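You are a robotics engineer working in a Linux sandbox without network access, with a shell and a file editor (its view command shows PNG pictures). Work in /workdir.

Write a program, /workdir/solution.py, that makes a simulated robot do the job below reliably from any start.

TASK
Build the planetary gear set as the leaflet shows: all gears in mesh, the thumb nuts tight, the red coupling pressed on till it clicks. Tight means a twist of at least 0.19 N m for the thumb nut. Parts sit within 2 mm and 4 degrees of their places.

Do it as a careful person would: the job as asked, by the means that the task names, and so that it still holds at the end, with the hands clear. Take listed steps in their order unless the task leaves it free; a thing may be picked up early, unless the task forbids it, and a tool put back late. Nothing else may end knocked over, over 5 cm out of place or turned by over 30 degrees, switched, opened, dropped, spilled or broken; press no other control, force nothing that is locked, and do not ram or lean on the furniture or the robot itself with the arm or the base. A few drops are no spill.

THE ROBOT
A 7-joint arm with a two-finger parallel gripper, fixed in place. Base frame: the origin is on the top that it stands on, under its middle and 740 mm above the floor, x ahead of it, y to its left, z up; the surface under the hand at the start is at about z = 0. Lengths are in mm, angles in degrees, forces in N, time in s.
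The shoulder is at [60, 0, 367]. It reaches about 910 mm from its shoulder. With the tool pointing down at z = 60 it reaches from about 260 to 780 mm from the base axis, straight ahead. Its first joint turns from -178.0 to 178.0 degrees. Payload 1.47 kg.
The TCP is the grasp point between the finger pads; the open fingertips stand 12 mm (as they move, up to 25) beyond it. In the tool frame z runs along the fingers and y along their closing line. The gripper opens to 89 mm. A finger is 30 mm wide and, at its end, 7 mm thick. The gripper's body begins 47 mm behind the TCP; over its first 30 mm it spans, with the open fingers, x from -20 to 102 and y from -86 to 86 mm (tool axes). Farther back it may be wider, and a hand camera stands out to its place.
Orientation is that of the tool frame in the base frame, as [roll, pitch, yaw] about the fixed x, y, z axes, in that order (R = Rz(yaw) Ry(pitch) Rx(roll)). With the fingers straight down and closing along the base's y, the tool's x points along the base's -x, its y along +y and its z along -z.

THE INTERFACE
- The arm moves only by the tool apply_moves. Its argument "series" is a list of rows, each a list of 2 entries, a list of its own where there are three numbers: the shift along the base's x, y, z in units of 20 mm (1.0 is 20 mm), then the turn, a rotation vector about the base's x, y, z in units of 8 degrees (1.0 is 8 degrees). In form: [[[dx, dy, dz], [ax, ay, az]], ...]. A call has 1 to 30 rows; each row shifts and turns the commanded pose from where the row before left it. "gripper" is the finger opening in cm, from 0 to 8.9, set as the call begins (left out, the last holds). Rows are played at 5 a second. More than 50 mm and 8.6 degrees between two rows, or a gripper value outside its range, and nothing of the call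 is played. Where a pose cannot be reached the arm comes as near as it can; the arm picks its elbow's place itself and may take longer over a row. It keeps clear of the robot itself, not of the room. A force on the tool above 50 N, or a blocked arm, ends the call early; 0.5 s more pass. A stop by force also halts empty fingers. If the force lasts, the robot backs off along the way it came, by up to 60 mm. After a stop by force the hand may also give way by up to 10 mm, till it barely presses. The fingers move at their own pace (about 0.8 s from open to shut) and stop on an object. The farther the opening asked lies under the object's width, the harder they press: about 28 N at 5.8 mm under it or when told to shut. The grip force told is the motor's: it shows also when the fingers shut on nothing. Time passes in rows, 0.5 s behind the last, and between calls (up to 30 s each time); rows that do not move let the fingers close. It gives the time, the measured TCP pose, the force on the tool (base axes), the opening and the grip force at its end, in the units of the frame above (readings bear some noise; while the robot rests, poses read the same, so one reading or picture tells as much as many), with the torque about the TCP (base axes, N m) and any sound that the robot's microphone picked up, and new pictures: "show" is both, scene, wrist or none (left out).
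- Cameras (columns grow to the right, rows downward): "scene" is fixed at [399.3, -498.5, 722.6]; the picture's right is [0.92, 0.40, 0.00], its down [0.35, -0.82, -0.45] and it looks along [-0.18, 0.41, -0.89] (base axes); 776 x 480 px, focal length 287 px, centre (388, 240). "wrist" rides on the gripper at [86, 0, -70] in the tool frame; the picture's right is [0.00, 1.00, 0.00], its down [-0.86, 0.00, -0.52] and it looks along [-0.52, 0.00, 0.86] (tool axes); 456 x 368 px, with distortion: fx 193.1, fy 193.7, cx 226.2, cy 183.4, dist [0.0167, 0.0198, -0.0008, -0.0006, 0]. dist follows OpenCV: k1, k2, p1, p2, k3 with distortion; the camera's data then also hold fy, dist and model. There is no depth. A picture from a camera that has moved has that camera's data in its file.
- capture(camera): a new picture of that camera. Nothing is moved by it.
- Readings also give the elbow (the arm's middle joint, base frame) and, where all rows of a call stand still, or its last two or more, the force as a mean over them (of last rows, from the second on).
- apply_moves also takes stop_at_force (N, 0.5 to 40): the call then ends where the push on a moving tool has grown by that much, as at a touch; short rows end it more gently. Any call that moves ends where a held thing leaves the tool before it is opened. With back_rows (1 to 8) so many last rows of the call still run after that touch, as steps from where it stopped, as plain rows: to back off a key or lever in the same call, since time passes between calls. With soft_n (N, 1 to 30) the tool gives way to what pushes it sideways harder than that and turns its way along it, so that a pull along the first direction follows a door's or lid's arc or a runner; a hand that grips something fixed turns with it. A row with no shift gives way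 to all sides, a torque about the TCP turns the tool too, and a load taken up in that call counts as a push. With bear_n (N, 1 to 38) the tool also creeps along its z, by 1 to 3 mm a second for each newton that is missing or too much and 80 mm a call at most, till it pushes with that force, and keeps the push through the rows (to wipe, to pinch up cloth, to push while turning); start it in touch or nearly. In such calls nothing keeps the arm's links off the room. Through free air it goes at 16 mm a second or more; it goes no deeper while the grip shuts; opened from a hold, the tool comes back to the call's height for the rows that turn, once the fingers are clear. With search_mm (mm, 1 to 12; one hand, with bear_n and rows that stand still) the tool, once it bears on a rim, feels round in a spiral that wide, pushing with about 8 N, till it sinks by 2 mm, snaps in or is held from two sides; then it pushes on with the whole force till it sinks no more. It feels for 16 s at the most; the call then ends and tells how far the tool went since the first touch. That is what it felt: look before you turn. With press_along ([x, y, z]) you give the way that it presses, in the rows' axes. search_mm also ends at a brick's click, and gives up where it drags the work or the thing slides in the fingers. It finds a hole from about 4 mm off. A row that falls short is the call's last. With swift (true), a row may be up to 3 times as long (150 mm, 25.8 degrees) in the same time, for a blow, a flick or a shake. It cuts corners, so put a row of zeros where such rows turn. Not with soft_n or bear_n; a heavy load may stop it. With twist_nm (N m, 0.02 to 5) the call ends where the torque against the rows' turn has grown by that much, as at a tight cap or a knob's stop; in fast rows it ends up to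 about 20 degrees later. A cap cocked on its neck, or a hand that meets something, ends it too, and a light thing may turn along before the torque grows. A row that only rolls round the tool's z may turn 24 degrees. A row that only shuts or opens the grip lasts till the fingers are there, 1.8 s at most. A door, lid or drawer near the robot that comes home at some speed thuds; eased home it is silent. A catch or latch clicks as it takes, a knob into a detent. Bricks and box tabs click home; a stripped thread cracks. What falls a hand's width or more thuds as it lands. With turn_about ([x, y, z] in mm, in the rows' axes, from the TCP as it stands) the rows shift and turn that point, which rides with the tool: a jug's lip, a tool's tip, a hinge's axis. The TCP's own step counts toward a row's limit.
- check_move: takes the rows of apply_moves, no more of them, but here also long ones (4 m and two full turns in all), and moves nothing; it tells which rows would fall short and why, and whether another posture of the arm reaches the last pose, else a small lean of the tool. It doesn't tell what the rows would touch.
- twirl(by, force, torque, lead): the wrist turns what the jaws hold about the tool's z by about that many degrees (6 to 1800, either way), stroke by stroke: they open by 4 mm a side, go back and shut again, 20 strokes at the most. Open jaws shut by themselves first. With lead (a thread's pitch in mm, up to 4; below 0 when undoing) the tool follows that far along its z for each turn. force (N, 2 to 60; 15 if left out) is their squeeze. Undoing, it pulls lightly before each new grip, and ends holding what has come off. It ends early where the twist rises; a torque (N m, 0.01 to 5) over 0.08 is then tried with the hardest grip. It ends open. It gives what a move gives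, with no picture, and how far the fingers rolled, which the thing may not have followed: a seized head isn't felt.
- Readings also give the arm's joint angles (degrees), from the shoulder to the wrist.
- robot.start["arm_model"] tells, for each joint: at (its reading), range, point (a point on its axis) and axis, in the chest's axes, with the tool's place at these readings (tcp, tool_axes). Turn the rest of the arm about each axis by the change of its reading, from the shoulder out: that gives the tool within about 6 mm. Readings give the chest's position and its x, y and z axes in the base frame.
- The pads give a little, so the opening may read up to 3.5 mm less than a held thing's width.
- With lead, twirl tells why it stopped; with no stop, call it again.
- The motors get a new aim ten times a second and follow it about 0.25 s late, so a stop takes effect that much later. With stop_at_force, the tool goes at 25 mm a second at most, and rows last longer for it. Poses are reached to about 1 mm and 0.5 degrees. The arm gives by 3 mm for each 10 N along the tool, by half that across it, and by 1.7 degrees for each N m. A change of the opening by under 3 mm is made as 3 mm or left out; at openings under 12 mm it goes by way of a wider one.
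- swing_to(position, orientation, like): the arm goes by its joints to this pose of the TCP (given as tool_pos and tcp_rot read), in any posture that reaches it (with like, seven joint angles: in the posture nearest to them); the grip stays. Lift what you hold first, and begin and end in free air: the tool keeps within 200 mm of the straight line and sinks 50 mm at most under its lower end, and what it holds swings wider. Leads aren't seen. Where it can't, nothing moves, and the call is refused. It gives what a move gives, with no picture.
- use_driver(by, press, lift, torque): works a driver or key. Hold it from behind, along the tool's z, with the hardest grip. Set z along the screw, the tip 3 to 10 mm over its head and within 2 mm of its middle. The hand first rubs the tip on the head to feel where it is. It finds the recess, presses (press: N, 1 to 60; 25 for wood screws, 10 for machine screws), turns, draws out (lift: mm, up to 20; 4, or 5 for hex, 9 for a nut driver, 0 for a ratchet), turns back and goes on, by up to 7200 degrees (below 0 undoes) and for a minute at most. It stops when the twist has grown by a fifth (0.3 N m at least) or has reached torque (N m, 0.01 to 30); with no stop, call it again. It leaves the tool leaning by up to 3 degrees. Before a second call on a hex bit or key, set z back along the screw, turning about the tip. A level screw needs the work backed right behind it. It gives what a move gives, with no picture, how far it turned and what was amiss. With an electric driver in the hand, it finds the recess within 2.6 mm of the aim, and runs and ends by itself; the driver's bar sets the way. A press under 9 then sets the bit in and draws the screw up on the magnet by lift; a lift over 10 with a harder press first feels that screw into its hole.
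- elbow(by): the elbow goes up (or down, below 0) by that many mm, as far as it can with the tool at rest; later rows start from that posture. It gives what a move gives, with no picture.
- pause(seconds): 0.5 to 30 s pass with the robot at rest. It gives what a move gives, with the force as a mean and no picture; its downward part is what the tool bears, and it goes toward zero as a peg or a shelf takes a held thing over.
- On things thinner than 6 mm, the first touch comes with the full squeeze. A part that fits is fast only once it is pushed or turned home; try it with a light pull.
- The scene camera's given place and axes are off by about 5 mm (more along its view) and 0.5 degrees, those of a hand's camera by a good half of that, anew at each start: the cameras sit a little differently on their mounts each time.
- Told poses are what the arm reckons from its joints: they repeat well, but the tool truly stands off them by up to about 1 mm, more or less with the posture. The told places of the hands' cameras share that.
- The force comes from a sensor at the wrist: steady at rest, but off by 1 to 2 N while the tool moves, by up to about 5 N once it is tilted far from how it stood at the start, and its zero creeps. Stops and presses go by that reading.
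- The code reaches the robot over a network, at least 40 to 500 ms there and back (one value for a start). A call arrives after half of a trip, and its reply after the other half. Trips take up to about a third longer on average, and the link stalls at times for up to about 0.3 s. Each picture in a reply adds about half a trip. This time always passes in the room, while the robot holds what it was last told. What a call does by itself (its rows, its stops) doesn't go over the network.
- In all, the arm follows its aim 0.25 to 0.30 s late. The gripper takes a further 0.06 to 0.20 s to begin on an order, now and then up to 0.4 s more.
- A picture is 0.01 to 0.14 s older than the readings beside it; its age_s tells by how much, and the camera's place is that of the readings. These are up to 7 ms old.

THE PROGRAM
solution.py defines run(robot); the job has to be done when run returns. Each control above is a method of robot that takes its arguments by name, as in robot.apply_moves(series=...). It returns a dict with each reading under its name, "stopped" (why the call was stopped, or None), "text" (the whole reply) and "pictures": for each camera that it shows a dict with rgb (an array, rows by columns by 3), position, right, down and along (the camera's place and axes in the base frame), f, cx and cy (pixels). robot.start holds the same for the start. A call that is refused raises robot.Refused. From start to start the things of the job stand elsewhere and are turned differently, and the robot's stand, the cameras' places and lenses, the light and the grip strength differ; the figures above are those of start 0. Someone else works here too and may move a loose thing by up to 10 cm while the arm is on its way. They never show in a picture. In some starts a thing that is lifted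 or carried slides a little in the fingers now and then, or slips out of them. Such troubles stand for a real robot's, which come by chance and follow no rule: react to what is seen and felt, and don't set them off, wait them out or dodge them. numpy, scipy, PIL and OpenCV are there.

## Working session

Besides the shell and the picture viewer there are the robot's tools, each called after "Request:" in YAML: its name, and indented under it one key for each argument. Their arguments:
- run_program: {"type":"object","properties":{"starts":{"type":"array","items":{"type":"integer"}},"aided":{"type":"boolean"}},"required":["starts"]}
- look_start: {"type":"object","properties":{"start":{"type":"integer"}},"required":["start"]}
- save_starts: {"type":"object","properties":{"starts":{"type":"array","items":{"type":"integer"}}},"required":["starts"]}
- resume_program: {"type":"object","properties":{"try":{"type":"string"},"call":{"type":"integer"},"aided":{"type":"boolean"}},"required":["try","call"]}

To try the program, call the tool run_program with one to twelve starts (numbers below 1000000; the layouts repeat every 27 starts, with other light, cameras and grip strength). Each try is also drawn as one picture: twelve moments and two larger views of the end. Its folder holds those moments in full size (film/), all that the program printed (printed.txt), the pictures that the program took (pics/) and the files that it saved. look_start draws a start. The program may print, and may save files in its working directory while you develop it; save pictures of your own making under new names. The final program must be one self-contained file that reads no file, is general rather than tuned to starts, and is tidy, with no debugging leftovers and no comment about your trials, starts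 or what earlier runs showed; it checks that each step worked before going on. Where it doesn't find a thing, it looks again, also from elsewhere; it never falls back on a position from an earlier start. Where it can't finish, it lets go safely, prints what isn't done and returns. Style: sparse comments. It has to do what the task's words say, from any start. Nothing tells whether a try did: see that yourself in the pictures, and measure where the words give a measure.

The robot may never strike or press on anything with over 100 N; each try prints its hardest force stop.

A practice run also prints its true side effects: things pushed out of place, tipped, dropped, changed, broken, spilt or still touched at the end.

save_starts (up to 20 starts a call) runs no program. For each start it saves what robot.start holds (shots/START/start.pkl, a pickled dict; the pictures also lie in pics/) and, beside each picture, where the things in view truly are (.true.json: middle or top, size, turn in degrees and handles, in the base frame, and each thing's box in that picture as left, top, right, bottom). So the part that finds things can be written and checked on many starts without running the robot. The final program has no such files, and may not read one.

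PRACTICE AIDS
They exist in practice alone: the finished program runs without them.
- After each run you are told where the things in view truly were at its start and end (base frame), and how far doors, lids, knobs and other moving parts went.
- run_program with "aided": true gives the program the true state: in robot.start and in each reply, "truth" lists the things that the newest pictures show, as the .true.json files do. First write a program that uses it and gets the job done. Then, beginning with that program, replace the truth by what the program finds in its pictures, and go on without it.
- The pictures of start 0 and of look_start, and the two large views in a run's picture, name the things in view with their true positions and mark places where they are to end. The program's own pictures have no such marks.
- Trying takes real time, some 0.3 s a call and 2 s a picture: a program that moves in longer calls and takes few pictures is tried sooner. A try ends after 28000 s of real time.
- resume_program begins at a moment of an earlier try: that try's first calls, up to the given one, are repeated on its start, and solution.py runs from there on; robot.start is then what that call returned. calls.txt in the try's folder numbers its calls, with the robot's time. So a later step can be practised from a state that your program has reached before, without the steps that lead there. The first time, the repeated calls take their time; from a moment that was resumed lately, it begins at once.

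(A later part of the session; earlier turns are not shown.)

```bash
cd /workdir && cat dev/rec.py dev/aid.py; sed -n 1,400p runs/026_start140/notes.txt | grep -n -i -E "hold|recover|fit" | head -60
```

```text
import pickle, time
np.set_printoptions(precision=2, suppress=True, linewidth=170)
NM={'ring gear':'ring','planet pin':'pin','planet gear':'planet','bronze bush':'bush','sun gear':'sun','carrier cover':'cover','thumb nut':'nut','drive coupling':'coupling','planet carrier':'carrier','leaflet':'leaflet'}
class Rec:
    def __init__(s, robot):
        s.r=robot; s.start=robot.start; s.Refused=robot.Refused; s.log=[('start',{},s.strip(robot.start))]
    def strip(s,d):
        d=dict(d)
        if d.get('pictures'):
            d['pictures']={k:dict(v,rgb=cv2.imencode('.png',np.asarray(v['rgb']))[1]) for k,v in d['pictures'].items()}
        return d
    def __getattr__(s,name):
        def f(**k):
            try: d=getattr(s.r,name)(**k)
            except s.Refused as e:
                s.log.append((name,k,{'refused':str(e)})); raise
            s.log.append((name,k,s.strip(d))); return d
        return f
    def save(s): pickle.dump(s.log,open('log.pkl','wb'))

import traceback, base64, zlib
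NOTES=[]; STATES=[]; STATE=None; HUNTS=[]; MOUNT=[None]; DROPS={}; DROP_R=80; LIMIT=1e9; EXTRA=False
_run=run
def run(robot):
    rec=Rec(robot)
    def note(*a): NOTES.append(f"{len(rec.log)-1} t{rec.log[-1][2].get('clock',0):.0f} "+' '.join(str(np.round(x,2)) if isinstance(x,(float,np.floating,np.ndarray)) else str(x) for x in a))
    def truth():
        for m,k,d in rec.log[::-1]:
            if d.get('truth'): return d['truth']
        return []
    def err(kind,pose):
        c=pose([0,0,SHAPES[kind].height/2]); T=[t for t in truth() if NM.get(t['name'])==kind]
        if not T: return 'notruth'
        t=min(T,key=lambda t:np.linalg.norm(c-t['centre']))
        return f"err{np.round(c-t['centre'],1)} lean {pose.lean:.1f}/{t['tilt']}"+(f" dyaw {wrap(pose.yaw-t['yaw'],PERIODS[kind]):.1f}" if kind in PERIODS else '')
    def wrapm(cls,name,after):
        old=getattr(cls,name)
        def f(self,*a,**k):
            r=old(self,*a,**k); after(self,r,*a,**k); return r
        setattr(cls,name,f)
    G=globals(); last=[0]
    es=G['edge_scores']
    def es2(*a,**k):
        r=es(*a,**k); last[0]=float(r.max()); return r
    G['edge_scores']=es2
    ap=G['appraise']
    def ap2(views,thing,reach):
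        r=ap(views,thing,reach)
        if reach==6: note('sight',thing.kind,r.score,'edge',last[0],'moved',r.pose.p-thing.pose.p,err(r.kind,r.pose))
        return r
    G['appraise']=ap2
    if not hasattr(Job,'_w'):
        Job._w=1
        wrapm(Job,'place_carrier',lambda j,r,t:note('place_carrier',r,last[0],err('carrier',j.site.carrier)))
        wrapm(Job,'calibrate',lambda j,r:note('calib',j.arm.mount,last[0],err('carrier',j.site.carrier)))
        wrapm(Job,'survey',lambda j,r,*a:note('survey',len(j.site.loose),'; '.join(f'{t.kind} {t.score:.2f} {t.pose.p.round()} {t.pose.lean:.0f}' for t in j.site.loose)))
        wrapm(Job,'track',lambda j,r,v:note('track',r,j.site.carrier.p,j.site.carrier.yaw))
        wrapm(Job,'match',lambda j,r,v,p:note(' match',p.kind,r.score,err(p.kind,j.site.carrier@r.pose)))
        wrapm(Job,'watch_hold',lambda j,r,v:note('hold',j.held.kind,j.held.score,j.held.pose.p,err(j.held.kind,v.tool@j.held.pose)))
        wrapm(Job,'grasp',lambda j,_,t,r:note('GRASP',t.kind,t.pose.p,'tilt',180-r.tool.lean,'cost',r.cost,'op',j.arm.opening,'gf',j.arm.reply['grip_force'],'off',j.arm.pose.p-r.tool.p,'q',j.arm.joints.round()))
        wrapm(Job,'feel',lambda j,r,g,*a:note(' feel left',r,'side',(j.arm.pose.p-g.p)[:2],'F',j.arm.force,bool(j.arm.stopped)))
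        wrapm(Job,'insert',lambda j,r,k,i,a:note('INSERT',k,i,r,'foot',j.site.carrier.inverse()((j.arm.pose@j.held.pose).p)-j.site.seat(k,i).p*(1,1,0),'q',j.arm.joints.round()))
        wrapm(Job,'set_down',lambda j,r,*a:note('SETDOWN',j.site.loose[-1].pose.lean,j.site.loose[-1].pose.p))
        wrapm(Hunt,'best',lambda h,r:note('HUNT',h.kind,len(h.views),r.score,r.pose(h.middle),err(r.kind,r.pose)) or HUNTS.append(dict(call=len(rec.log)-1,n=len(h.views),kind=h.kind,spot=h.spot,known=[(t.kind,t.pose.p,t.pose.R) for t in h.known],mount=MOUNT[0])))
        wrapm(Job,'calibrate',lambda j,r:MOUNT.__setitem__(0,j.arm.mount))
        oldins=Job.insert; dropped=set(); rng=np.random.default_rng(int(abs(list(robot.start['pictures'].values())[0]['position'][0])*1000))
        car=[t for t in robot.start.get('truth') or [] if t['name']=='planet carrier']
        first=[s for (x,y),s in DROPS.items() if car and np.hypot(car[0]['centre'][0]-x,car[0]['centre'][1]-y)<3]
        def insert(j,k,i,a):
            if first and STEPS.index((k,i))>=first[0] and (k,i) not in dropped:
                dropped.add((k,i)); seat=j.letting_go(k,i); spot=j.site.carrier.p+polar(rng.uniform(5,DROP_R),rng.uniform(0,360),max(74,j.site.assembly().height+9))
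                j.travel(Pose(spot,spun(seat,[a])[0].R)@j.held.pose.inverse())
                j.arm.move(j.arm.pose.moved(polar(20,rng.uniform(0,360),2)),8,gripper=(j.arm.opening+5)/10); j.arm.move(j.arm.pose.moved(UP*45)); j.arm.grip(0); note('DROP',k,j.site.carrier.inverse()(spot)); j.arm.pose=j.arm.pose.moved(-UP*45)
                try: j.check_motion()
                finally: j.arm.pose=j.arm.pose.moved(UP*45)
            return oldins(j,k,i,a)
        Job.insert=insert
        oldstep=Job.step
        def step(j,k,i):
            if j.arm.reply['clock']>LIMIT: raise Trouble('time limit of this test')
            oldstep(j,k,i)
        Job.step=step
        oldwring=Job.wring
        def wring(j,rest,last):
            n=len(rec.log); m0=j.arm.moment[2]; r=oldwring(j,rest,last)
            if EXTRA and len(j.site.built)==10 and r>TIGHTEN:
                for _ in range(8): j.arm.roll(-3)
            note('wring',r,'rest',rest,m0,[(round(d['tcp_rot'][2],1),d['moment'][2]) for m,k,d in rec.log[n:]],'F',j.arm.force); return r
        Job.wring=wring
        wrapm(Job,'take_off',lambda j,r,s:note('TAKEOFF',r,[t.kind for t in j.site.built]))
        wrapm(Job,'nudge',lambda j,r,s:note('NUDGE',r))
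        wrapm(Job,'tighten',lambda j,r,s:note('TIGHTENED',r))
        wrapm(Job,'press_coupling',lambda j,r,s:note('PRESSED',r,j.arm.heard))
        def oncall(a,r,name,**k):
            if name!='apply_moves' or 'bear_n' in k: note('  call',name,{x:y for x,y in k.items() if x not in('series','like','position','orientation')},a.pose.p,'|',a.stopped,'|',[l for l in a.reply['text'].split('\n') if l.split(':')[0] not in KNOWN])
            elif a.stopped and 'as much as was asked' not in a.stopped or np.linalg.norm(a.force)>12: note('  STOP',a.pose.p,a.force,(a.stopped or '')[:90])
            if a.reply.get('heard'): note('  HEARD',a.reply['heard'])
        wrapm(Arm,'call',oncall)
        oldrec=Job.recover
        def recov(j): note('RECOVER',traceback.format_exc().strip().split('\n')[-1]); oldrec(j)
        Job.recover=recov
        oldfit=Job.fit
        def fit(j,k,i):
            P=lambda t:(t.kind,t.pose.p,t.pose.R,t.score)
            STATES.append(dict(call=len(rec.log)-1,kind=k,index=i,mount=j.arm.mount,carrier=(j.site.carrier.p,j.site.carrier.R),built=[P(t) for t in j.site.built],loose=[P(t) for t in j.site.loose],surveyed=j.surveyed,margins=zlib.compress(np.clip(j.site.margins,-120,120).astype(np.int8).tobytes()),start={k:v for k,v in robot.start.items() if k not in('pictures','truth')}))
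            note('==== fit',k,i); return oldfit(j,k,i)
        Job.fit=fit
    if STATE:
        st=pickle.loads(base64.b64decode(STATE)); now=rec.start; rec.start=dict(st['start'],pictures=dict.fromkeys(('scene','wrist'),now['pictures']['wrist']))
        def build(j):
            j.arm.note(now); j.arm.mount=st['mount']; j.site.carrier=Pose(*st['carrier']); T=lambda t:Thing(t[0],Pose(t[1],t[2]),t[3])
            j.site.built=[T(t) for t in st['built']]; j.site.loose=[T(t) for t in st['loose']]; j.surveyed=st['surveyed']
            j.site.margins=np.frombuffer(zlib.decompress(st['margins']),np.int8).reshape(j.site.margins.shape).astype(np.float32)
            while j.site.open_steps() and len(j.site.built)<st.get('upto',99): j.step(*j.site.open_steps()[0])
        Job.build=build
    try: _run(rec)
    except Exception: print(traceback.format_exc()[-700:]); note(traceback.format_exc())
    finally:
        rec.save(); open('notes.txt','w').write('\n'.join(NOTES)); pickle.dump(STATES,open('states.pkl','wb')); pickle.dump(HUNTS,open('hunts.pkl','wb'))
KNOWN='stopped text clock tool_pos tcp_rot wrist_force moment opening grip_force elbow pictures truth'.split()+['joint angles','chest position','chest axes','mean force','stops so far','joints allow a turn about the tool\'s z of']
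4:10 t22 ==== fit ring 0
10:38 t98 hold ring 0.66 [ 0.5  57.7  27.06] err[ 1.   0.1 -0.1] lean 1.4/1 dyaw -0.6
13:41 t102 hold ring 0.64 [ 0.74 57.68 26.97] err[0.7 0.  0.4] lean 0.2/0 dyaw 0.3
19:47 t110 ==== fit bush 0
24:57 t126 hold bush 0.5 [13.64  0.34 26.89] err[ 1.5 -0.   0.3] lean 0.1/0
26:65 t133 hold bush 0.62 [14.17  0.63 26.93] err[ 1.1 -0.4 -0.3] lean 1.2/0
29:69 t139 ==== fit bush 0
34:80 t154 hold bush 0.65 [ 9.97  0.21 32.94] err[1.  0.5 0.2] lean 0.4/0
38:83 t158 hold bush 0.66 [ 9.64  0.42 32.65] err[0.6 0.7 0.2] lean 0.8/1
46:91 t169 ==== fit pin 0
52:105 t189 hold pin 0.53 [-8.72  0.45 56.04] err[-3.9 -1.   0.9] lean 11.1/0
57:111 t198 hold pin 0.52 [-8.68  0.6  55.96] err[-3.8 -2.   1. ] lean 0.2/11
79:143 t280 RECOVER <run_path>.Trouble: the pin is not on its seat
80:145 t291 ==== fit pin 0
89:186 t392 hold bush 0.68 [ 9.15  0.3  34.62] err[ 1.6 -0.7 -1.4] lean 1.5/0
91:192 t401 hold bush 0.59 [ 9.76  0.11 34.79] err[ 0.   1.1 -1.8] lean 0.2/1
95:196 t407 ==== fit bush 0
105:240 t510 ==== fit bush 0
114:286 t612 hold pin 0.49 [21.21  0.45 15.57] err[ 0.8 -0.4  0. ] lean 98.0/97
117:297 t629 hold pin 0.63 [17.82  0.55 12.86] err[ 0.6  0.6 -2.8] lean 113.2/97
120:303 t636 ==== fit bush 0
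126:316 t659 hold bush 0.64 [ 9.55  0.33 34.44] err[ 0.4  0.8 -0.2] lean 0.8/0
130:319 t663 hold bush 0.65 [ 9.07  0.48 34.12] err[ 0.7  0.8 -0.1] lean 0.5/1
138:325 t671 ==== fit pin 0
143:336 t687 hold pin 0.45 [ 0.38  0.69 57.45] err[ 0.3  0.1 -0.2] lean 0.4/0
147:339 t692 hold pin 0.61 [ 0.31  0.69 57.51] err[ 0.6  0.5 -0.1] lean 0.3/0
155:344 t699 ==== fit pin 1
161:356 t717 hold pin 0.4 [-1.03 -0.04 58.98] err[ 0.6  0.7 -1.2] lean 1.2/1
166:362 t726 hold pin 0.48 [-0.82  0.16 58.92] err[-0.2  0.4 -0.7] lean 0.4/1
175:370 t738 ==== fit pin 2
180:380 t753 hold pin 0.54 [-26.11  -0.02  38.92] err[ 0.7  0.2 -0.4] lean 96.5/97
182:389 t762 hold pin 0.56 [-26.24   0.63  38.92] err[-0.1  0.2  0.3] lean 0.9/0
185:393 t768 ==== fit pin 2
190:404 t783 hold pin 0.51 [-0.25  0.47 58.44] err[ 0.9 -0.2 -0.2] lean 0.2/1
194:407 t787 hold pin 0.61 [-0.95  0.54 58.33] err[-0.2  0.4 -0.1] lean 0.8/1
205:418 t804 ==== fit planet 0
210:429 t819 hold planet 0.71 [-1.25  0.57 40.8 ] err[ 0.3 -0.4 -0.3] lean 0.2/0 dyaw -0.8
214:432 t822 hold planet 0.72 [-1.32  0.64 40.75] err[ 0.8 -0.4  0.4] lean 0.6/1 dyaw -0.1
222:438 t832 ==== fit planet 1
227:449 t848 hold planet 0.57 [-0.71  0.51 40.98] err[ 0.2  0.6 -0.4] lean 0.1/0 dyaw 0.8
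231:452 t851 hold planet 0.59 [-0.38  0.66 41.13] err[-0.4  0.4 -1.3] lean 0.1/0 dyaw 0.6
239:458 t862 ==== fit planet 2
245:470 t882 hold planet 0.5 [-15.11   0.26  42.12] err[ 0.9 -0.5 -0.4] lean 0.7/1 dyaw 0.4
249:473 t885 hold planet 0.54 [-15.51   0.45  41.88] err[ 1.6 -0.5 -0.2] lean 0.7/2 dyaw 0.8
257:481 t899 ==== fit sun 0
261:491 t917 hold sun 0.35 [-10.1    0.22  64.35] err[ 0.   0.4 -0.7] lean 0.6/0 dyaw 0.2
265:494 t921 hold sun 0.46 [-9.93  0.2  64.39] err[ 0.8  0.3 -0.9] lean 0.3/1 dyaw 0.5
273:502 t933 ==== fit cover 0
278:513 t954 hold cover 0.65 [13.25  0.47 35.07] err[1.4 0.3 0. ] lean 0.4/0 dyaw -0.1
288:529 t976 ==== fit nut 0
294:542 t998 hold nut 0.7 [-0.42  0.61 33.  ] err[-0.   0.3 -0.7] lean 1.0/0
297:545 t1001 hold nut 0.73 [-0.6   0.79 32.76] err[-0.1  0.2  0.4] lean 0.2/1
310:635 t1159 ==== fit nut 1
315:646 t1177 hold nut 0.68 [-0.07  0.53 33.15] err[-0.4 -0.2 -0.9] lean 0.1/0
318:649 t1180 hold nut 0.67 [ 0.16  0.91 33.15] err[ 0.4  0.1 -0.4] lean 0.2/1
333:744 t1343 ==== fit nut 2
338:755 t1360 hold nut 0.64 [ 0.24  0.17 35.22] err[ 0.   1.3 -0.6] lean 0.8/0
341:758 t1362 hold nut 0.67 [-0.    0.13 35.03] err[-0.3  1.9 -0.9] lean 0.5/1
358:861 t1540 ==== fit coupling 0
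363:872 t1557 hold coupling 0.65 [ 0.28  0.48 30.15] err[ 0.2  0.6 -0.4] lean 0.5/0
```

```bash
cd /workdir && cat > dev/t26.py <<'EOF'
import glob,re
rows=[]
for f in sorted(glob.glob('runs/02[0-6]_start*/notes.txt')):
    for l in open(f):
        m=re.search(r'^(\d+) t\d+ hold (\w+) ([\d.]+) .*err\[(.*?)\] lean ([\d.]+)/(\d+)',l)
        if m:
            e=[float(x) for x in m[4].split()]; a,b=float(m[5]),float(m[6])
            rows.append((f.split('/')[1],int(m[1]),m[2],float(m[3]),e,a,b))
print(len(rows))
for r in rows:
    if (abs(r[5]-r[6])>3.2 or max(map(abs,r[4]))>3) : print(r)
EOF
python3 dev/t26.py; sed -n 1,60p dev/t21.py
```

```text
1053
('020_start55', 211, 'sun', 0.6, [1.5, 1.0, 1.3], 4.1, 0.0)
('020_start55', 214, 'sun', 0.67, [1.4, 0.3, 0.7], 0.5, 4.0)
('020_start56', 653, 'coupling', 0.73, [-1.0, -3.1, -0.8], 0.5, 1.0)
('020_start64', 87, 'bush', 0.5, [1.2, 0.5, -1.4], 8.2, 0.0)
('020_start64', 277, 'sun', 0.56, [0.7, 0.9, 1.6], 58.6, 50.0)
('020_start64', 289, 'sun', 0.56, [-0.3, 0.1, -4.2], 104.3, 95.0)
('020_start64', 308, 'sun', 0.64, [-0.3, 1.4, -0.5], 111.9, 103.0)
('020_start64', 314, 'sun', 0.57, [-1.0, 0.2, 0.4], 104.2, 95.0)
('020_start64', 335, 'sun', 0.53, [-0.2, -0.0, 0.3], 55.0, 50.0)
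('020_start64', 341, 'sun', 0.53, [-0.5, 0.7, -0.8], 103.0, 99.0)
('020_start64', 360, 'sun', 0.59, [-1.0, 1.1, -1.1], 112.7, 104.0)
('020_start64', 371, 'sun', 0.48, [-0.0, -0.3, -0.7], 104.4, 95.0)
('020_start64', 393, 'sun', 0.57, [1.8, 2.1, 3.7], 57.5, 49.0)
('020_start64', 404, 'sun', 0.5, [0.3, 1.8, -0.0], 100.2, 96.0)
('020_start64', 427, 'sun', 0.56, [1.3, 1.5, 4.3], 58.1, 49.0)
('020_start64', 435, 'sun', 0.53, [-1.5, -0.8, 5.1], 104.2, 95.0)
('020_start64', 441, 'sun', 0.57, [1.5, 2.3, 4.3], 58.9, 50.0)
('020_start64', 452, 'sun', 0.49, [-1.6, 0.4, 0.9], 104.4, 95.0)
('020_start64', 492, 'sun', 0.51, [-0.5, 1.3, 0.5], 53.7, 44.0)
('020_start64', 522, 'sun', 0.47, [-1.1, -0.2, 1.0], 104.2, 95.0)
('020_start64', 548, 'sun', 0.49, [0.4, 1.2, 1.8], 53.6, 44.0)
('020_start64', 576, 'sun', 0.48, [-1.5, -1.2, 0.0], 53.7, 45.0)
('020_start64', 592, 'sun', 0.49, [-1.1, -0.1, -1.7], 104.0, 95.0)
('020_start64', 645, 'sun', 0.54, [3.5, 2.2, -0.5], 8.2, 2.0)
('020_start64', 716, 'sun', 0.45, [-0.1, 1.0, 0.2], 53.1, 44.0)
('020_start64', 723, 'sun', 0.52, [-0.8, -1.0, -0.4], 104.5, 95.0)
('020_start64', 1040, 'nut', 0.73, [-2.6, -2.7, 0.5], 19.3, 0.0)
('020_start64', 1052, 'nut', 0.68, [-4.9, -1.0, -1.4], 0.8, 19.0)
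('020_start67', 139, 'pin', 0.58, [0.2, -1.6, -8.5], 3.0, 3.0)
('020_start67', 144, 'pin', 0.55, [-2.6, -0.3, -7.4], 0.1, 0.0)
('020_start68', 564, 'nut', 0.57, [-0.0, 0.8, -1.4], 7.6, 1.0)
('020_start68', 567, 'nut', 0.53, [-0.5, 0.3, -2.3], 0.9, 8.0)
('020_start76', 62, 'bush', 0.7, [-0.8, 0.7, 1.4], 16.4, 0.0)
('020_start76', 70, 'bush', 0.65, [-1.2, 0.7, 1.3], 0.4, 16.0)
('022_start101', 125, 'pin', 0.52, [0.9, 1.5, -0.4], 0.8, 5.0)
('022_start101', 510, 'nut', 0.65, [0.7, -0.1, -0.3], 3.3, 0.0)
('022_start103', 63, 'bush', 0.72, [-2.7, 0.6, 1.2], 16.2, 1.0)
('022_start103', 71, 'bush', 0.7, [-3.4, 1.1, 0.7], 0.1, 16.0)
('022_start103', 242, 'planet', 0.63, [-3.9, -1.1, -2.1], 3.3, 0.0)
('022_start103', 245, 'planet', 0.65, [-3.2, -1.2, -1.6], 0.3, 3.0)
('022_start105', 88, 'pin', 0.55, [-4.0, 1.1, 0.5], 5.7, 0.0)
('022_start105', 112, 'pin', 0.58, [-2.8, 0.4, 1.2], 7.6, 1.0)
('022_start105', 198, 'planet', 0.5, [-0.3, 2.4, 0.6], 7.9, 0.0)
('022_start105', 201, 'planet', 0.51, [-0.9, 1.3, -0.2], 0.6, 8.0)
('022_start110', 154, 'planet', 0.63, [-2.1, -0.6, -1.4], 3.4, 0.0)
('022_start112', 141, 'pin', 0.53, [-2.2, 0.6, 1.1], 7.1, 0.0)
('022_start112', 170, 'pin', 0.53, [-3.3, 0.3, -0.1], 5.7, 0.0)
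('022_start112', 282, 'sun', 0.58, [1.9, 0.5, 1.4], 4.4, 1.0)
('022_start122', 457, 'nut', 0.64, [-0.3, 1.2, 1.1], 3.7, 0.0)
('026_start135', 128, 'pin', 0.55, [-1.2, 0.5, 1.4], 7.3, 1.0)
('026_start138', 83, 'pin', 0.45, [-2.7, -0.4, 1.1], 4.5, 0.0)
('026_start138', 86, 'pin', 0.54, [-3.5, -0.0, 0.6], 0.8, 5.0)
('026_start138', 141, 'pin', 0.44, [-2.2, 0.0, 0.9], 7.4, 1.0)
('026_start138', 144, 'pin', 0.52, [-2.4, -0.6, 0.7], 0.4, 7.0)
('026_start138', 277, 'planet', 0.59, [-1.5, -1.6, -0.4], 3.7, 0.0)
('026_start140', 105, 'pin', 0.53, [-3.9, -1.0, 0.9], 11.1, 0.0)
('026_start140', 111, 'pin', 0.52, [-3.8, -2.0, 1.0], 0.2, 11.0)
('026_start140', 297, 'pin', 0.63, [0.6, 0.6, -2.8], 113.2, 97.0)
('026_start141', 88, 'pin', 0.49, [-1.8, 0.8, 0.8], 7.1, 0.0)
('026_start142', 217, 'planet', 0.43, [-1.8, 0.9, 0.5], 6.8, 0.0)
('026_start145', 222, 'planet', 0.56, [-1.8, -3.5, -1.9], 3.3, 0.0)
('026_start145', 325, 'sun', 0.63, [-0.4, 0.2, 1.2], 4.5, 1.0)
('026_start146', 161, 'pin', 0.44, [-3.5, -1.2, 0.8], 0.6, 2.0)
('026_start146', 269, 'sun', 0.43, [-0.9, 0.8, 3.1], 0.5, 1.0)
('026_start150', 88, 'pin', 0.52, [-2.8, 0.8, 0.9], 7.3, 1.0)
('026_start153', 211, 'sun', 0.55, [0.4, 0.7, 1.9], 4.2, 0.0)
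('026_start153', 214, 'sun', 0.62, [0.6, 0.7, 0.7], 0.4, 5.0)
"""lying parts: sight, grasp, first look at the hold; compares with the truth's tilt"""
import pickle,sys,glob,re
exec(open('solution.py').read().split('\nimport pickle, time')[0])
np.set_printoptions(precision=1,suppress=True,linewidth=150)
NM={'planet pin':'pin','planet gear':'planet','bronze bush':'bush','sun gear':'sun','thumb nut':'nut','drive coupling':'coupling'}
P=lambda d:Pose(np.array(d['tool_pos']),Rotation.from_euler('xyz',d['tcp_rot'],degrees=True).as_matrix())
try: D=pickle.load(open('dev/lying.pkl','rb'))
except Exception:
    D=[]
    for f in sorted(glob.glob('runs/0[12][890]_start*/notes.txt')):
        N=open(f).read().split('\n'); l=None
        for a,b in zip([x for x in N if 'GRASP' in x or ' sight ' in x or 'HUNT' in x],[x for x in N if 'GRASP' in x or ' sight ' in x or 'HUNT' in x][1:]):
            m=re.search(r'lean ([\d.]+)/(\d+)',a)
            if ' sight ' in a and 'GRASP' in b and m and 30<float(m[2])<160:
                l=l or pickle.load(open(f.replace('notes.txt','log.pkl'),'rb')); mount=pickle.load(open(f.replace('notes.txt','states.pkl'),'rb'))[-1]['mount']
                s,g=int(a.split()[0]),int(b.split()[0]); H=[i for i in range(g+1,min(g+22,len(l))) if (l[i][2].get('pictures') or {}).get('wrist') and abs(l[i][2]['opening']-l[g][2]['opening'])<1.5]
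                if H: D.append((f.split('/')[1],s,a.split()[3],mount,l[s][2],l[g][2],[l[h][2] for h in H[:3]]))
    pickle.dump(D,open('dev/lying.pkl','wb'))
def V(d,mount):
    p=d['pictures']['wrist']; return View(dict(p,rgb=cv2.imdecode(p['rgb'],1)),mount,P(d),d['opening'])
tot={}
for run,s,kind,mount,ds,dg,H in D:
    if len(sys.argv)>1 and kind not in sys.argv: continue
    near=lambda d:min((t for t in d['truth'] if NM.get(t['name'])==kind),key=lambda t:np.linalg.norm(np.array(t['centre'])-P(d)([0,0,25 if d is not ds else 70])),default=None)
    v=V(ds,mount); t=near(ds); lean,foot=min(RESTS[kind],key=lambda r:abs(r[0]-t['tilt']))
    th=appraise([v],best_fit([v],kind,np.array(t['centre'])*(1,1,0),lean,foot),3)
    pose=P(dg).inverse()@th.pose; skew=np.degrees(np.arcsin(pose.axis[1]))
    if abs(pose.axis[1])<0.7: pose=pose.moved(0,np.degrees(np.cross(pose.axis,unit(pose.axis*(1,0,1))))); pose.p[1]=0
    held=Thing(kind,pose); out=[]
    for d in H:
        w=V(d,mount); t2=near(d)
        if not t2: continue
        fits=hold_fits(w,held); sc=[edge_scores([w],held.shape,w.tool@f)[0] for f in fits]; b=int(sc[1]>sc[0]+0.04)
        e0=(w.tool@held.pose).lean-t2['tilt']; e=(w.tool@fits[b]).lean-t2['tilt']; out.append(f'{e0:.0f}>{e:.0f} ({sc[0]:.2f} {sc[1]:.2f})'); tot.setdefault(kind,[]).append(abs(e))
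    print(run,s,kind,f'sight {th.score:.2f} edge {edge_scores([v],th.shape,th.pose)[0]:.2f} err',th.pose([0,0,th.shape.height/2])-t['centre'],'|',*out)
print({k:(round(np.mean(v),1),int((np.array(v)>4).sum()),len(v)) for k,v in tot.items()})
```

```bash
cd /workdir && sed -n 150,357p src/b_vision.py
```

```text
def edge_scores(views, shape, pose, shifts=np.zeros((1, 3)), least=25):
    total, count = np.zeros(len(shifts)), 0
    for view in views:
        points, _, normals = view.edges(shape, pose)
        pixels = view.pixel(points + shifts[:, None])
        total += (view.sharpness(pixels, normals) * view.sample(view.clear, pixels)).sum(1)
        count += len(points)
    return total / max(count, least)


def edge_search(views, shape, poses, shifts):
    scores = np.array([edge_scores(views, shape, pose, shifts) for pose in poses])
    i, j = np.unravel_index(scores.argmax(), scores.shape)
    return poses[i].moved(shifts[j])


def robust_step(slopes, offsets, trust, span, prior):
    """One weighted Gauss-Newton step for unknowns that are scaled to unit uncertainty."""
    step = np.zeros(len(prior))
    for _ in range(4):
        weight = trust / (1 + ((offsets - slopes @ step) / (span / 3)) ** 2)
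        step = np.linalg.solve((slopes.T * weight) @ slopes + np.eye(len(prior)),
                               (slopes.T * weight) @ offsets - prior)
    return step


def edge_fit(views, shape, pose, freedom, spans=(3, 2, 1.5, 1.5), pivot=(0, 0, 0)):
    """Draws a shape onto its edges. Freedom lists the likely shifts and turns, in rows of six."""
    freedom = np.array(freedom, float)
    lift = Pose(np.array(pivot, float))
    total = np.zeros(len(freedom))
    for span in spans:
        slopes, offsets, trust = [], [], []
        for view in views:
            points, pixels, normals = view.edges(shape, pose)
            arms = points - pose(lift.p)
            slopes.append(np.array([
                ((view.pixel(points + 0.01 * (f[:3] + np.cross(np.radians(f[3:]), arms))) - pixels)
                 * normals).sum(1) * 100 for f in freedom]).T)
            offset, weight = view.snap(pixels, normals, span)
            offsets.append(offset)
            trust.append(weight)
        step = robust_step(np.vstack(slopes), np.hstack(offsets), np.hstack(trust), span, total)
        total += step
        change = step @ freedom
        pose = (pose @ lift).moved(change[:3], change[3:]) @ lift.inverse()
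    return pose


def freedom(x=0.0, y=0.0, z=0.0, roll=0.0, pitch=0.0, yaw=0.0, axes=EYE3):
    rows = np.diag([x, y, z, roll, pitch, yaw])
    return (rows[rows.any(1)].reshape(-1, 3) @ axes.T).reshape(-1, 6)


def fit_mount(views, pose):
    """Finds how the hand's camera really sits, from pictures of the bare carrier."""
    shape = SHAPES["carrier"]
    scale = np.array([3, 3, 3, 0.4, 0.4, 0.4, 20, 20, 20])
    placed = lambda v: pose.moved([v[6], v[7], 0], [0, 0, v[8]])
    total = np.zeros(9)
    for span in (30, 4, 3, 2, 1.5, 1.5):
        slopes, offsets, trust = [], [], []
        for view in views:
            view.remount((total * scale)[:6])
            points, pixels, normals = view.edges(shape, placed(total * scale))
            points = placed(total * scale).inverse()(points)
            if total.any():
                offset, weight = view.snap(pixels, normals, span)
            else:
                alone = edge_search([view], shape, [pose], disc(18, 1.5))
                alone = edge_fit([view], shape, alone, freedom(3, 3, 3, yaw=3))
                offset, weight = ((view.pixel(alone(points)) - pixels) * normals).sum(1), np.ones(len(points))
            columns = []
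            for nudged in (total + 0.01 * np.eye(9)) * scale:
                view.remount(nudged[:6])
                columns.append(((view.pixel(placed(nudged)(points)) - pixels) * normals).sum(1) * 100)
            slopes.append(np.array(columns).T)
            offsets.append(offset)
            trust.append(weight)
        total += robust_step(np.vstack(slopes), np.hstack(offsets), np.hstack(trust), span, total)
    for view in views:
        view.remount((total * scale)[:6])
    return edge_scores(views, shape, placed(total * scale))[0], (total * scale)[:6], placed(total * scale)


def colour_scores(views, shape, pose, shifts):
    """How well each solid shows its colour, and how little of it there is all around."""
    centre = pose([0, 0, shape.height / 2])
    half = np.hypot(shape.radius, shape.height / 2) + 9
    ticks = np.linspace(-half, half, 45)
    band = np.ones((2 * int(round(2.5 / (ticks[1] - ticks[0]))) + 1,) * 2, np.uint8)
    band = band if band.size > 1 else np.ones((3, 3), np.uint8)
    local = pose.inverse()
    total, weights = np.zeros(len(shifts)), np.zeros(len(shifts))
    for view in views:
        distance = np.linalg.norm(centre - view.eye)
        sight = (centre - view.eye) / distance
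        if not view.looks_down_on(centre) or view.sample(view.clear, view.pixel(centre)) < 0.5:
            continue
        right = unit(np.cross(sight, [0.01, 0.02, 1]))
        points = centre + grid(ticks, ticks) @ np.array([right, np.cross(sight, right)])
        depth, which, normal = shape.cast(local(view.eye), (points - view.eye) @ pose.R)
        hit = np.isfinite(depth)
        grown = cv2.dilate(hit.reshape(45, 45).astype(np.uint8), band)
        around = (cv2.dilate(grown, band) > grown).ravel()
        colour = shape.solids[which, 6].astype(int)
        rise = (normal @ pose.R.T)[:, 2]
        # Steep steel faces mirror the bench.
        solid = hit & normal.any(1) & ((rise > 0.5) | (colour != STEEL))
        if not solid.any():
            continue
        slide = (view.pixel(centre + shifts) - view.pixel(centre))[:, None]

        def share(image, chosen):
            pixels = view.pixel(points[chosen]) + slide
            seen = view.sample(view.clear, pixels).sum(1)
            return view.sample(image, pixels).sum(1) / np.maximum(seen, 1), seen / chosen.sum()

        inside, area = 0.0, 0.0
        for k in np.unique(which[solid]):
            chosen = solid & (which == k)
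            value, seen = share(view.colours[int(shape.solids[k, 6])], chosen)
            inside, area = inside + value * seen * chosen.sum() ** 0.5, area + seen * chosen.sum() ** 0.5
        outside, seen = share(view.colours[np.bincount(colour[solid]).argmax()], around)
        weight = seen ** 3 / distance ** 2
        total += weight * (inside / np.maximum(area, 1e-6) - outside * (1 + (20 < pose.lean < 160)))
        weights += weight
    return total / (weights + 0.15 / 300 ** 2)


def bench_share(views, points, colour=BENCH):
    """In what share of the views that show them the points have this colour behind them."""
    shown, seen = np.zeros(len(points)), np.zeros(len(points))
    for view in views:
        pixels = view.pixel(points)
        weight = (np.maximum(view.eye[2] - points[:, 2], 0) / np.linalg.norm(view.eye - points, axis=1)) ** 3
        shown += weight * view.sample(view.colours[colour], pixels)
        seen += weight * view.sample(view.clear, pixels)
    return shown / (seen + 1e-3), seen


def best_fit(views, kind, spot, lean, foot):
    """The place and heading near a spot at which a part's colours fit best."""
    shape, shifts = SHAPES[kind], disc(21 if lean % 180 else 9, 3)
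    poses = [Pose(UP * foot, spin(heading) @ turn([0, lean, 0]))
             for heading in (np.arange(0, 360, 20) if lean % 180 else [0])]
    poses = [pose.moved((spot - Thing(kind, pose).middle) * (1, 1, 0)) for pose in poses]
    scores = np.array([colour_scores(views, shape, pose, shifts) for pose in poses])
    i, j = np.unravel_index(scores.argmax(), scores.shape)
    pose, shifts = poses[i].moved(shifts[j]), disc(3, 1)
    scores = colour_scores(views, shape, pose, shifts)
    return Thing(kind, pose.moved(shifts[scores.argmax()]), float(scores.max()))


def plan_peaks(views, colour, z, radius, centre, half, bore):
    """Spots where a disc of this colour at this height stands out from its surroundings."""
    step = 3.0 if radius < 30 else 5.0
    ticks = np.arange(-half, half, step)
    points = grid(ticks + centre[0], ticks + centre[1], [z])
    share, _ = bench_share(views, points, colour)
    reach = np.arange(-((radius + 16) // step), (radius + 16) // step + 1) * step
    r = np.hypot(*np.meshgrid(reach, reach))
    inner = (r <= radius) & (r >= bore)
    outer = ((r > radius + 6) & (r < radius + 16)) | (r < bore - 6)
    response = cv2.filter2D(share.reshape(len(ticks), -1), -1, inner / inner.sum() - outer / outer.sum())
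    peaks = np.flatnonzero((response == cv2.dilate(response, np.ones((9, 9), np.uint8))) & (response > 0.12))
    return points[peaks[np.argsort(-response.ravel()[peaks])]] * (1, 1, 0)


def detect(views, kind, centre, plausible):
    """Rated candidates for a kind of part on the bench, in each way that it can rest."""
    solids = SHAPES[kind].solids
    _, _, radius, _, top, bore, colour, _ = solids[solids[:, 2].argmax()]
    spots = [spot for spot in plan_peaks(views, int(colour), top, radius, centre, 520, bore * (bore > 20))
             if plausible(spot, radius)][:8 + 4 * COUNTS[kind]]
    found = []
    for lean, foot in RESTS[kind]:
        fits = [best_fit(nearest(views, spot), kind, spot, lean, foot) for spot in spots]
        fits = sorted((fit for fit in fits if fit.score > 0.3), key=lambda fit: -fit.score)
        found += [appraise(nearest(views, fit.middle), fit, 2.5) for fit in fits[:COUNTS[kind] + 3]]
    return found


def nearest(views, point):
    showing = [view for view in views if view.sample(view.clear, view.pixel(point)) > 0.5]
    return sorted(showing, key=lambda view: np.linalg.norm(view.eye - point))[:4]


def spun(pose, angles):
    return [pose @ Pose(np.zeros(3), spin(angle)) for angle in angles]


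def appraise(views, thing, reach):
    """Draws a resting part onto its edges and rates it by both its edges and its colours."""
    if not views:
        return Thing(thing.kind, thing.pose)
    shape, period, middle = thing.shape, PERIODS.get(thing.kind), thing.middle
    poses = spun(thing.pose, np.arange(0, period, min(period / 8, 4)) if period else [0])
    if thing.lying:
        poses = [Pose(middle, spin(a)) @ pose.moved(-middle) for pose in poses[::2] for a in (-10, -5, 0, 5, 10)]
    pose = edge_search(views, shape, poses, disc(reach, max(reach / 6, 0.75)))
    pose = edge_fit(views, shape, pose, freedom(1.5, 1.5, yaw=3 if thing.lying or period else 0),
                    (2, 1.5, 1.5), thing.pose.inverse()(middle))
    score = edge_scores(views, shape, pose) + colour_scores(views, shape, pose, np.zeros((1, 3)))
    return Thing(thing.kind, pose, float(score[0]))
```

```bash
cd /workdir && sed -n 1,149p src/b_vision.py; sed -n 44,60p runs/026_start140/notes.txt
```

```text
# ---------------------------------------------------------------- vision

def tip_reach(opening):
    """How far the fingertips stand beyond the TCP."""
    return float(np.sqrt(55.0 ** 2 - (opening / 2 - 9) ** 2) - 30)


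def finger_boxes(opening, pad=0.0):
    """Corners of the fingers and their knuckles, in the tool frame."""
    y, z = opening / 2, tip_reach(opening)
    boxes = []
    for side in (-1, 1):
        for slices in ([(15, y, y + 7, z), (16, y, y + 13, z - 42)],
                       [(16, y, y + 20, z - 40), (20, y, y + 25, z - 52), (20, y + 10, 88, -50)]):
            boxes.append(np.array([[sx * (half + pad), side * edge, height + pad]
                                   for half, inner, outer, height in slices for sx in (-1, 1)
                                   for edge in (inner - pad, outer + pad)]))
    return boxes


class View:
    """A picture with its camera; tool and opening are given for the hand's camera."""

    def __init__(self, picture, mount=None, tool=None, opening=None):
        self.rgb = np.asarray(picture["rgb"])
        u, _, vt = np.linalg.svd(np.array([picture[k] for k in ("right", "down", "along")], float).T)
        self.told = Pose(np.array(picture["position"], float), u @ vt)
        self.focal = np.array([picture["f"], picture.get("fy", picture["f"])])
        self.centre = np.array([picture["cx"], picture["cy"]])
        self.dist = np.array(picture.get("dist", np.zeros(5)), float)
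        self.tool, self.opening = tool, opening
        self.remount(np.zeros(6) if mount is None else mount)

    def remount(self, mount):
        self.camera = self.told @ Pose(mount[:3], turn(mount[3:]))
        self.eye = self.camera.p

    def pixel(self, points):
        q = (points - self.eye) @ self.camera.R
        depth = np.maximum(q[..., 2], 1e-3)
        x, y = np.clip(q[..., 0] / depth, -3, 3), np.clip(q[..., 1] / depth, -3, 3)
        k1, k2, p1, p2, k3 = self.dist
        r = x * x + y * y
        gain = 1 + r * (k1 + r * (k2 + r * k3))
        bent = np.stack([x * gain + 2 * p1 * x * y + p2 * (r + 2 * x * x),
                         y * gain + 2 * p2 * x * y + p1 * (r + 2 * y * y)], -1)
        return bent * self.focal + self.centre

    @staticmethod
    def sample(image, pixels):
        flat = pixels.reshape(-1, 2).astype(np.float32)
        padded = np.vstack([flat, np.zeros((1024 - len(flat) % 1024, 2), np.float32)])
        out = cv2.remap(image, padded.reshape(-1, 1024, 2), None, cv2.INTER_LINEAR)
        return out.reshape(len(padded), -1)[:len(flat)].reshape(pixels.shape[:-1] + image.shape[2:])

    @cached_property
    def clear(self):
        """1 where the hand is not in the picture."""
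        mask = np.zeros(self.rgb.shape[:2], np.uint8)
        mask[3:-3, 3:-3] = 1
        if self.tool is not None:
            body = grid([21], [-60, 0, 60], [-47, -62])
            for box in finger_boxes(self.opening, 0.8) + [body]:
                hull = cv2.convexHull(self.pixel(self.tool(box)).round().astype(np.int32))
                cv2.fillConvexPoly(mask, hull, 0)
            mask[int(self.pixel(self.tool([20, 0, -47]))[1]) - 10:] = 0
        return mask.astype(np.float32)

    @cached_property
    def tones(self):
        return cv2.GaussianBlur(np.sqrt(self.rgb.astype(np.float32) / 255), (0, 0), 0.6)

    @cached_property
    def colours(self):
        """How much each pixel looks like each material, judged against the bench's own colour."""
        r, g, b = cv2.split(cv2.GaussianBlur(self.rgb.astype(np.float32), (0, 0), 0.7) + 4)
        light, red, warm = np.log((r + g + b) / 3), np.log(r / g), np.log((r + g) / 2 / b)
        lit = (light > np.log(55)) & (self.clear > 0)
        # The bench is the warmest of the picture's large even areas.
        counts, bins = np.histogram(warm[lit & (abs(red - 0.08) < 0.15)], 80, (-0.15, 0.65))
        counts = np.convolve(counts, np.ones(7), "same")
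        peaks = [k for k in range(80) if counts[k] == counts[max(k - 5, 0):k + 6].max()
                 and counts[k] >= 0.2 * counts.max()]
        bench = lit & (abs(warm - bins[peaks[-1]]) < 0.06)
        if bench.sum() < 200:
            return np.zeros((7,) + light.shape, np.float32)
        weight = bench.astype(np.float32)

        def beside(image):
            blur = lambda a: cv2.blur(cv2.blur(a, (31, 31)), (31, 31))
            return image - (blur(image * weight) + 0.02 * np.median(image[bench])) / (blur(weight) + 0.02)

        light, red, warm = beside(light), beside(red), beside(warm)
        blue = ramp(warm, -0.5, -0.75)
        vivid = ramp(warm, 0.12, 0.3)
        is_red = ramp(red, 0.55, 0.8)
        orange = ramp(red / np.maximum(warm, 0.1), 0.27, 0.42)
        dull = (1 - blue) * (1 - is_red) * (1 - vivid)
        grey = np.maximum(ramp(warm, -0.05, -0.13), ramp(light, -0.7, -1.0))
        glare = ramp(light, 0.25, 0.45)
        return np.stack([
            dull * np.maximum(grey, glare), dull * grey * ramp(light, -0.05, -0.35),
            np.maximum(vivid * (1 - orange) * (1 - is_red), 0.7 * glare),
            np.maximum(vivid * orange * (1 - is_red), 0.7 * glare), is_red, blue,
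            dull * (1 - np.maximum(grey, glare))]) * self.clear

    def looks_down_on(self, point):
        """Whether the sight is steep enough for the bench to be all around a part."""
        return unit(point - self.eye)[2] < -0.4

    def hide(self, points):
        """Leaves a convex thing out of the picture."""
        local = self.camera.inverse()(points)
        points = points[np.hypot(*local[:, :2].T) < 1.8 * local[:, 2]]
        if len(points):
            colours = self.colours
            cv2.fillConvexPoly(self.clear, cv2.convexHull(self.pixel(points).round().astype(np.int32)), 0)
            colours *= self.clear

    def edges(self, shape, pose):
        """The shape's visible edge points, with their pixels and normals in the picture."""
        rows = shape.outline(pose.inverse()(self.eye))
        points = pose(rows[:, :3])
        pixels = self.pixel(points)
        along = unit(self.pixel(points + 0.1 * rows[:, 3:] @ pose.R.T) - pixels)
        seen = self.sample(self.clear, pixels) > 0.99
        return points[seen], pixels[seen], along[seen][:, ::-1] * (1, -1)

    def sharpness(self, pixels, normals):
        """Contrast across an edge less the contrast along it, from 0 to 1."""
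        step = lambda d: np.linalg.norm(
            self.sample(self.tones, pixels + d) - self.sample(self.tones, pixels - d), axis=-1)
        contrast = np.maximum(step(0.8 * normals) - step(0.8 * normals[..., ::-1] * (1, -1)), 0)
        return contrast / (contrast + 0.05)

    def snap(self, pixels, normals, span):
        """Offsets along the normals to the nearest strong edges, and how far to trust them."""
        steps = np.arange(-span - 0.75, span + 0.76, 0.25)
        tones = self.sample(self.tones, pixels[:, None] + steps[:, None] * normals[:, None])
        slope, steps = np.linalg.norm(tones[:, 4:] - tones[:, :-4], axis=2), steps[2:-2]
        before, middle, after = slope[:, :-2], slope[:, 1:-1], slope[:, 2:]
        peaks = middle * ((middle >= before) & (middle > after))
        best = (peaks * np.exp(-0.7 * (steps[1:-1] / span) ** 2)).argmax(1)
        a, b, c, peak = (m[np.arange(len(best)), best] for m in (before, middle, after, peaks))
        fine = np.clip((a - c) / np.minimum(a - 2 * b + c, -1e-9) / 8, -0.25, 0.25)
        return steps[1:-1][best] + fine, peak ** 2 / (peak ** 2 + 0.04 ** 2)

91 t169 track True [477.38 104.91   0.09] 22.3
91 t169  match bush 0.76 err[1.4 0.9 0.3] lean 0.0/0
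91 t169 ==== fit pin 0
94 t174  feel left -0.28 side [-0.82  0.95] F [-0.1 -0.1  0.1] False
95 t175 sight pin 1.41 edge 0.52 moved [-0.55  0.    0.  ] err[0.8 0.4 0. ] lean 0.0/0
98 t178  feel left -0.22 side [-0.28  0.04] F [-0.2  0.1  0.1] False
99 t180 GRASP pin [ 511.78 -132.64    0.  ] tilt 0.0 cost -4.33 op 12.0 gf 27.8 off [-0.18  0.04 -0.12] q [ -8.  31.  -7. 127.  10.  22. -37.]
105 t189  feel left 0.8 side [ 0.4 -0.2] F [-0.3 -0.2 -0.4] False
105 t189 hold pin 0.53 [-8.72  0.45 56.04] err[-3.9 -1.   0.9] lean 11.1/0
105 t189  match ring 0.57 err[ 0.3 -0.4  0. ] lean 0.0/0 dyaw -0.2
105 t189 track True [477.27 104.61   0.02] 22.19
107 t193  feel left -0.29 side [0.04 0.39] F [-0.2 -0.2 -0.4] False
111 t198  feel left -0.31 side [0.  0.7] F [-0.1  0.1 -0.3] False
111 t198 hold pin 0.52 [-8.68  0.6  55.96] err[-3.8 -2.   1. ] lean 0.2/11
111 t198  match ring 0.59 err[ 0.4 -0.6  0. ] lean 0.0/0 dyaw -0.5
111 t198 track True [477.42 104.41   0.03] 22.19
115 t202  feel left 15.68 side [0.14 0.07] F [ 0.  -0.4  0.6] True
```

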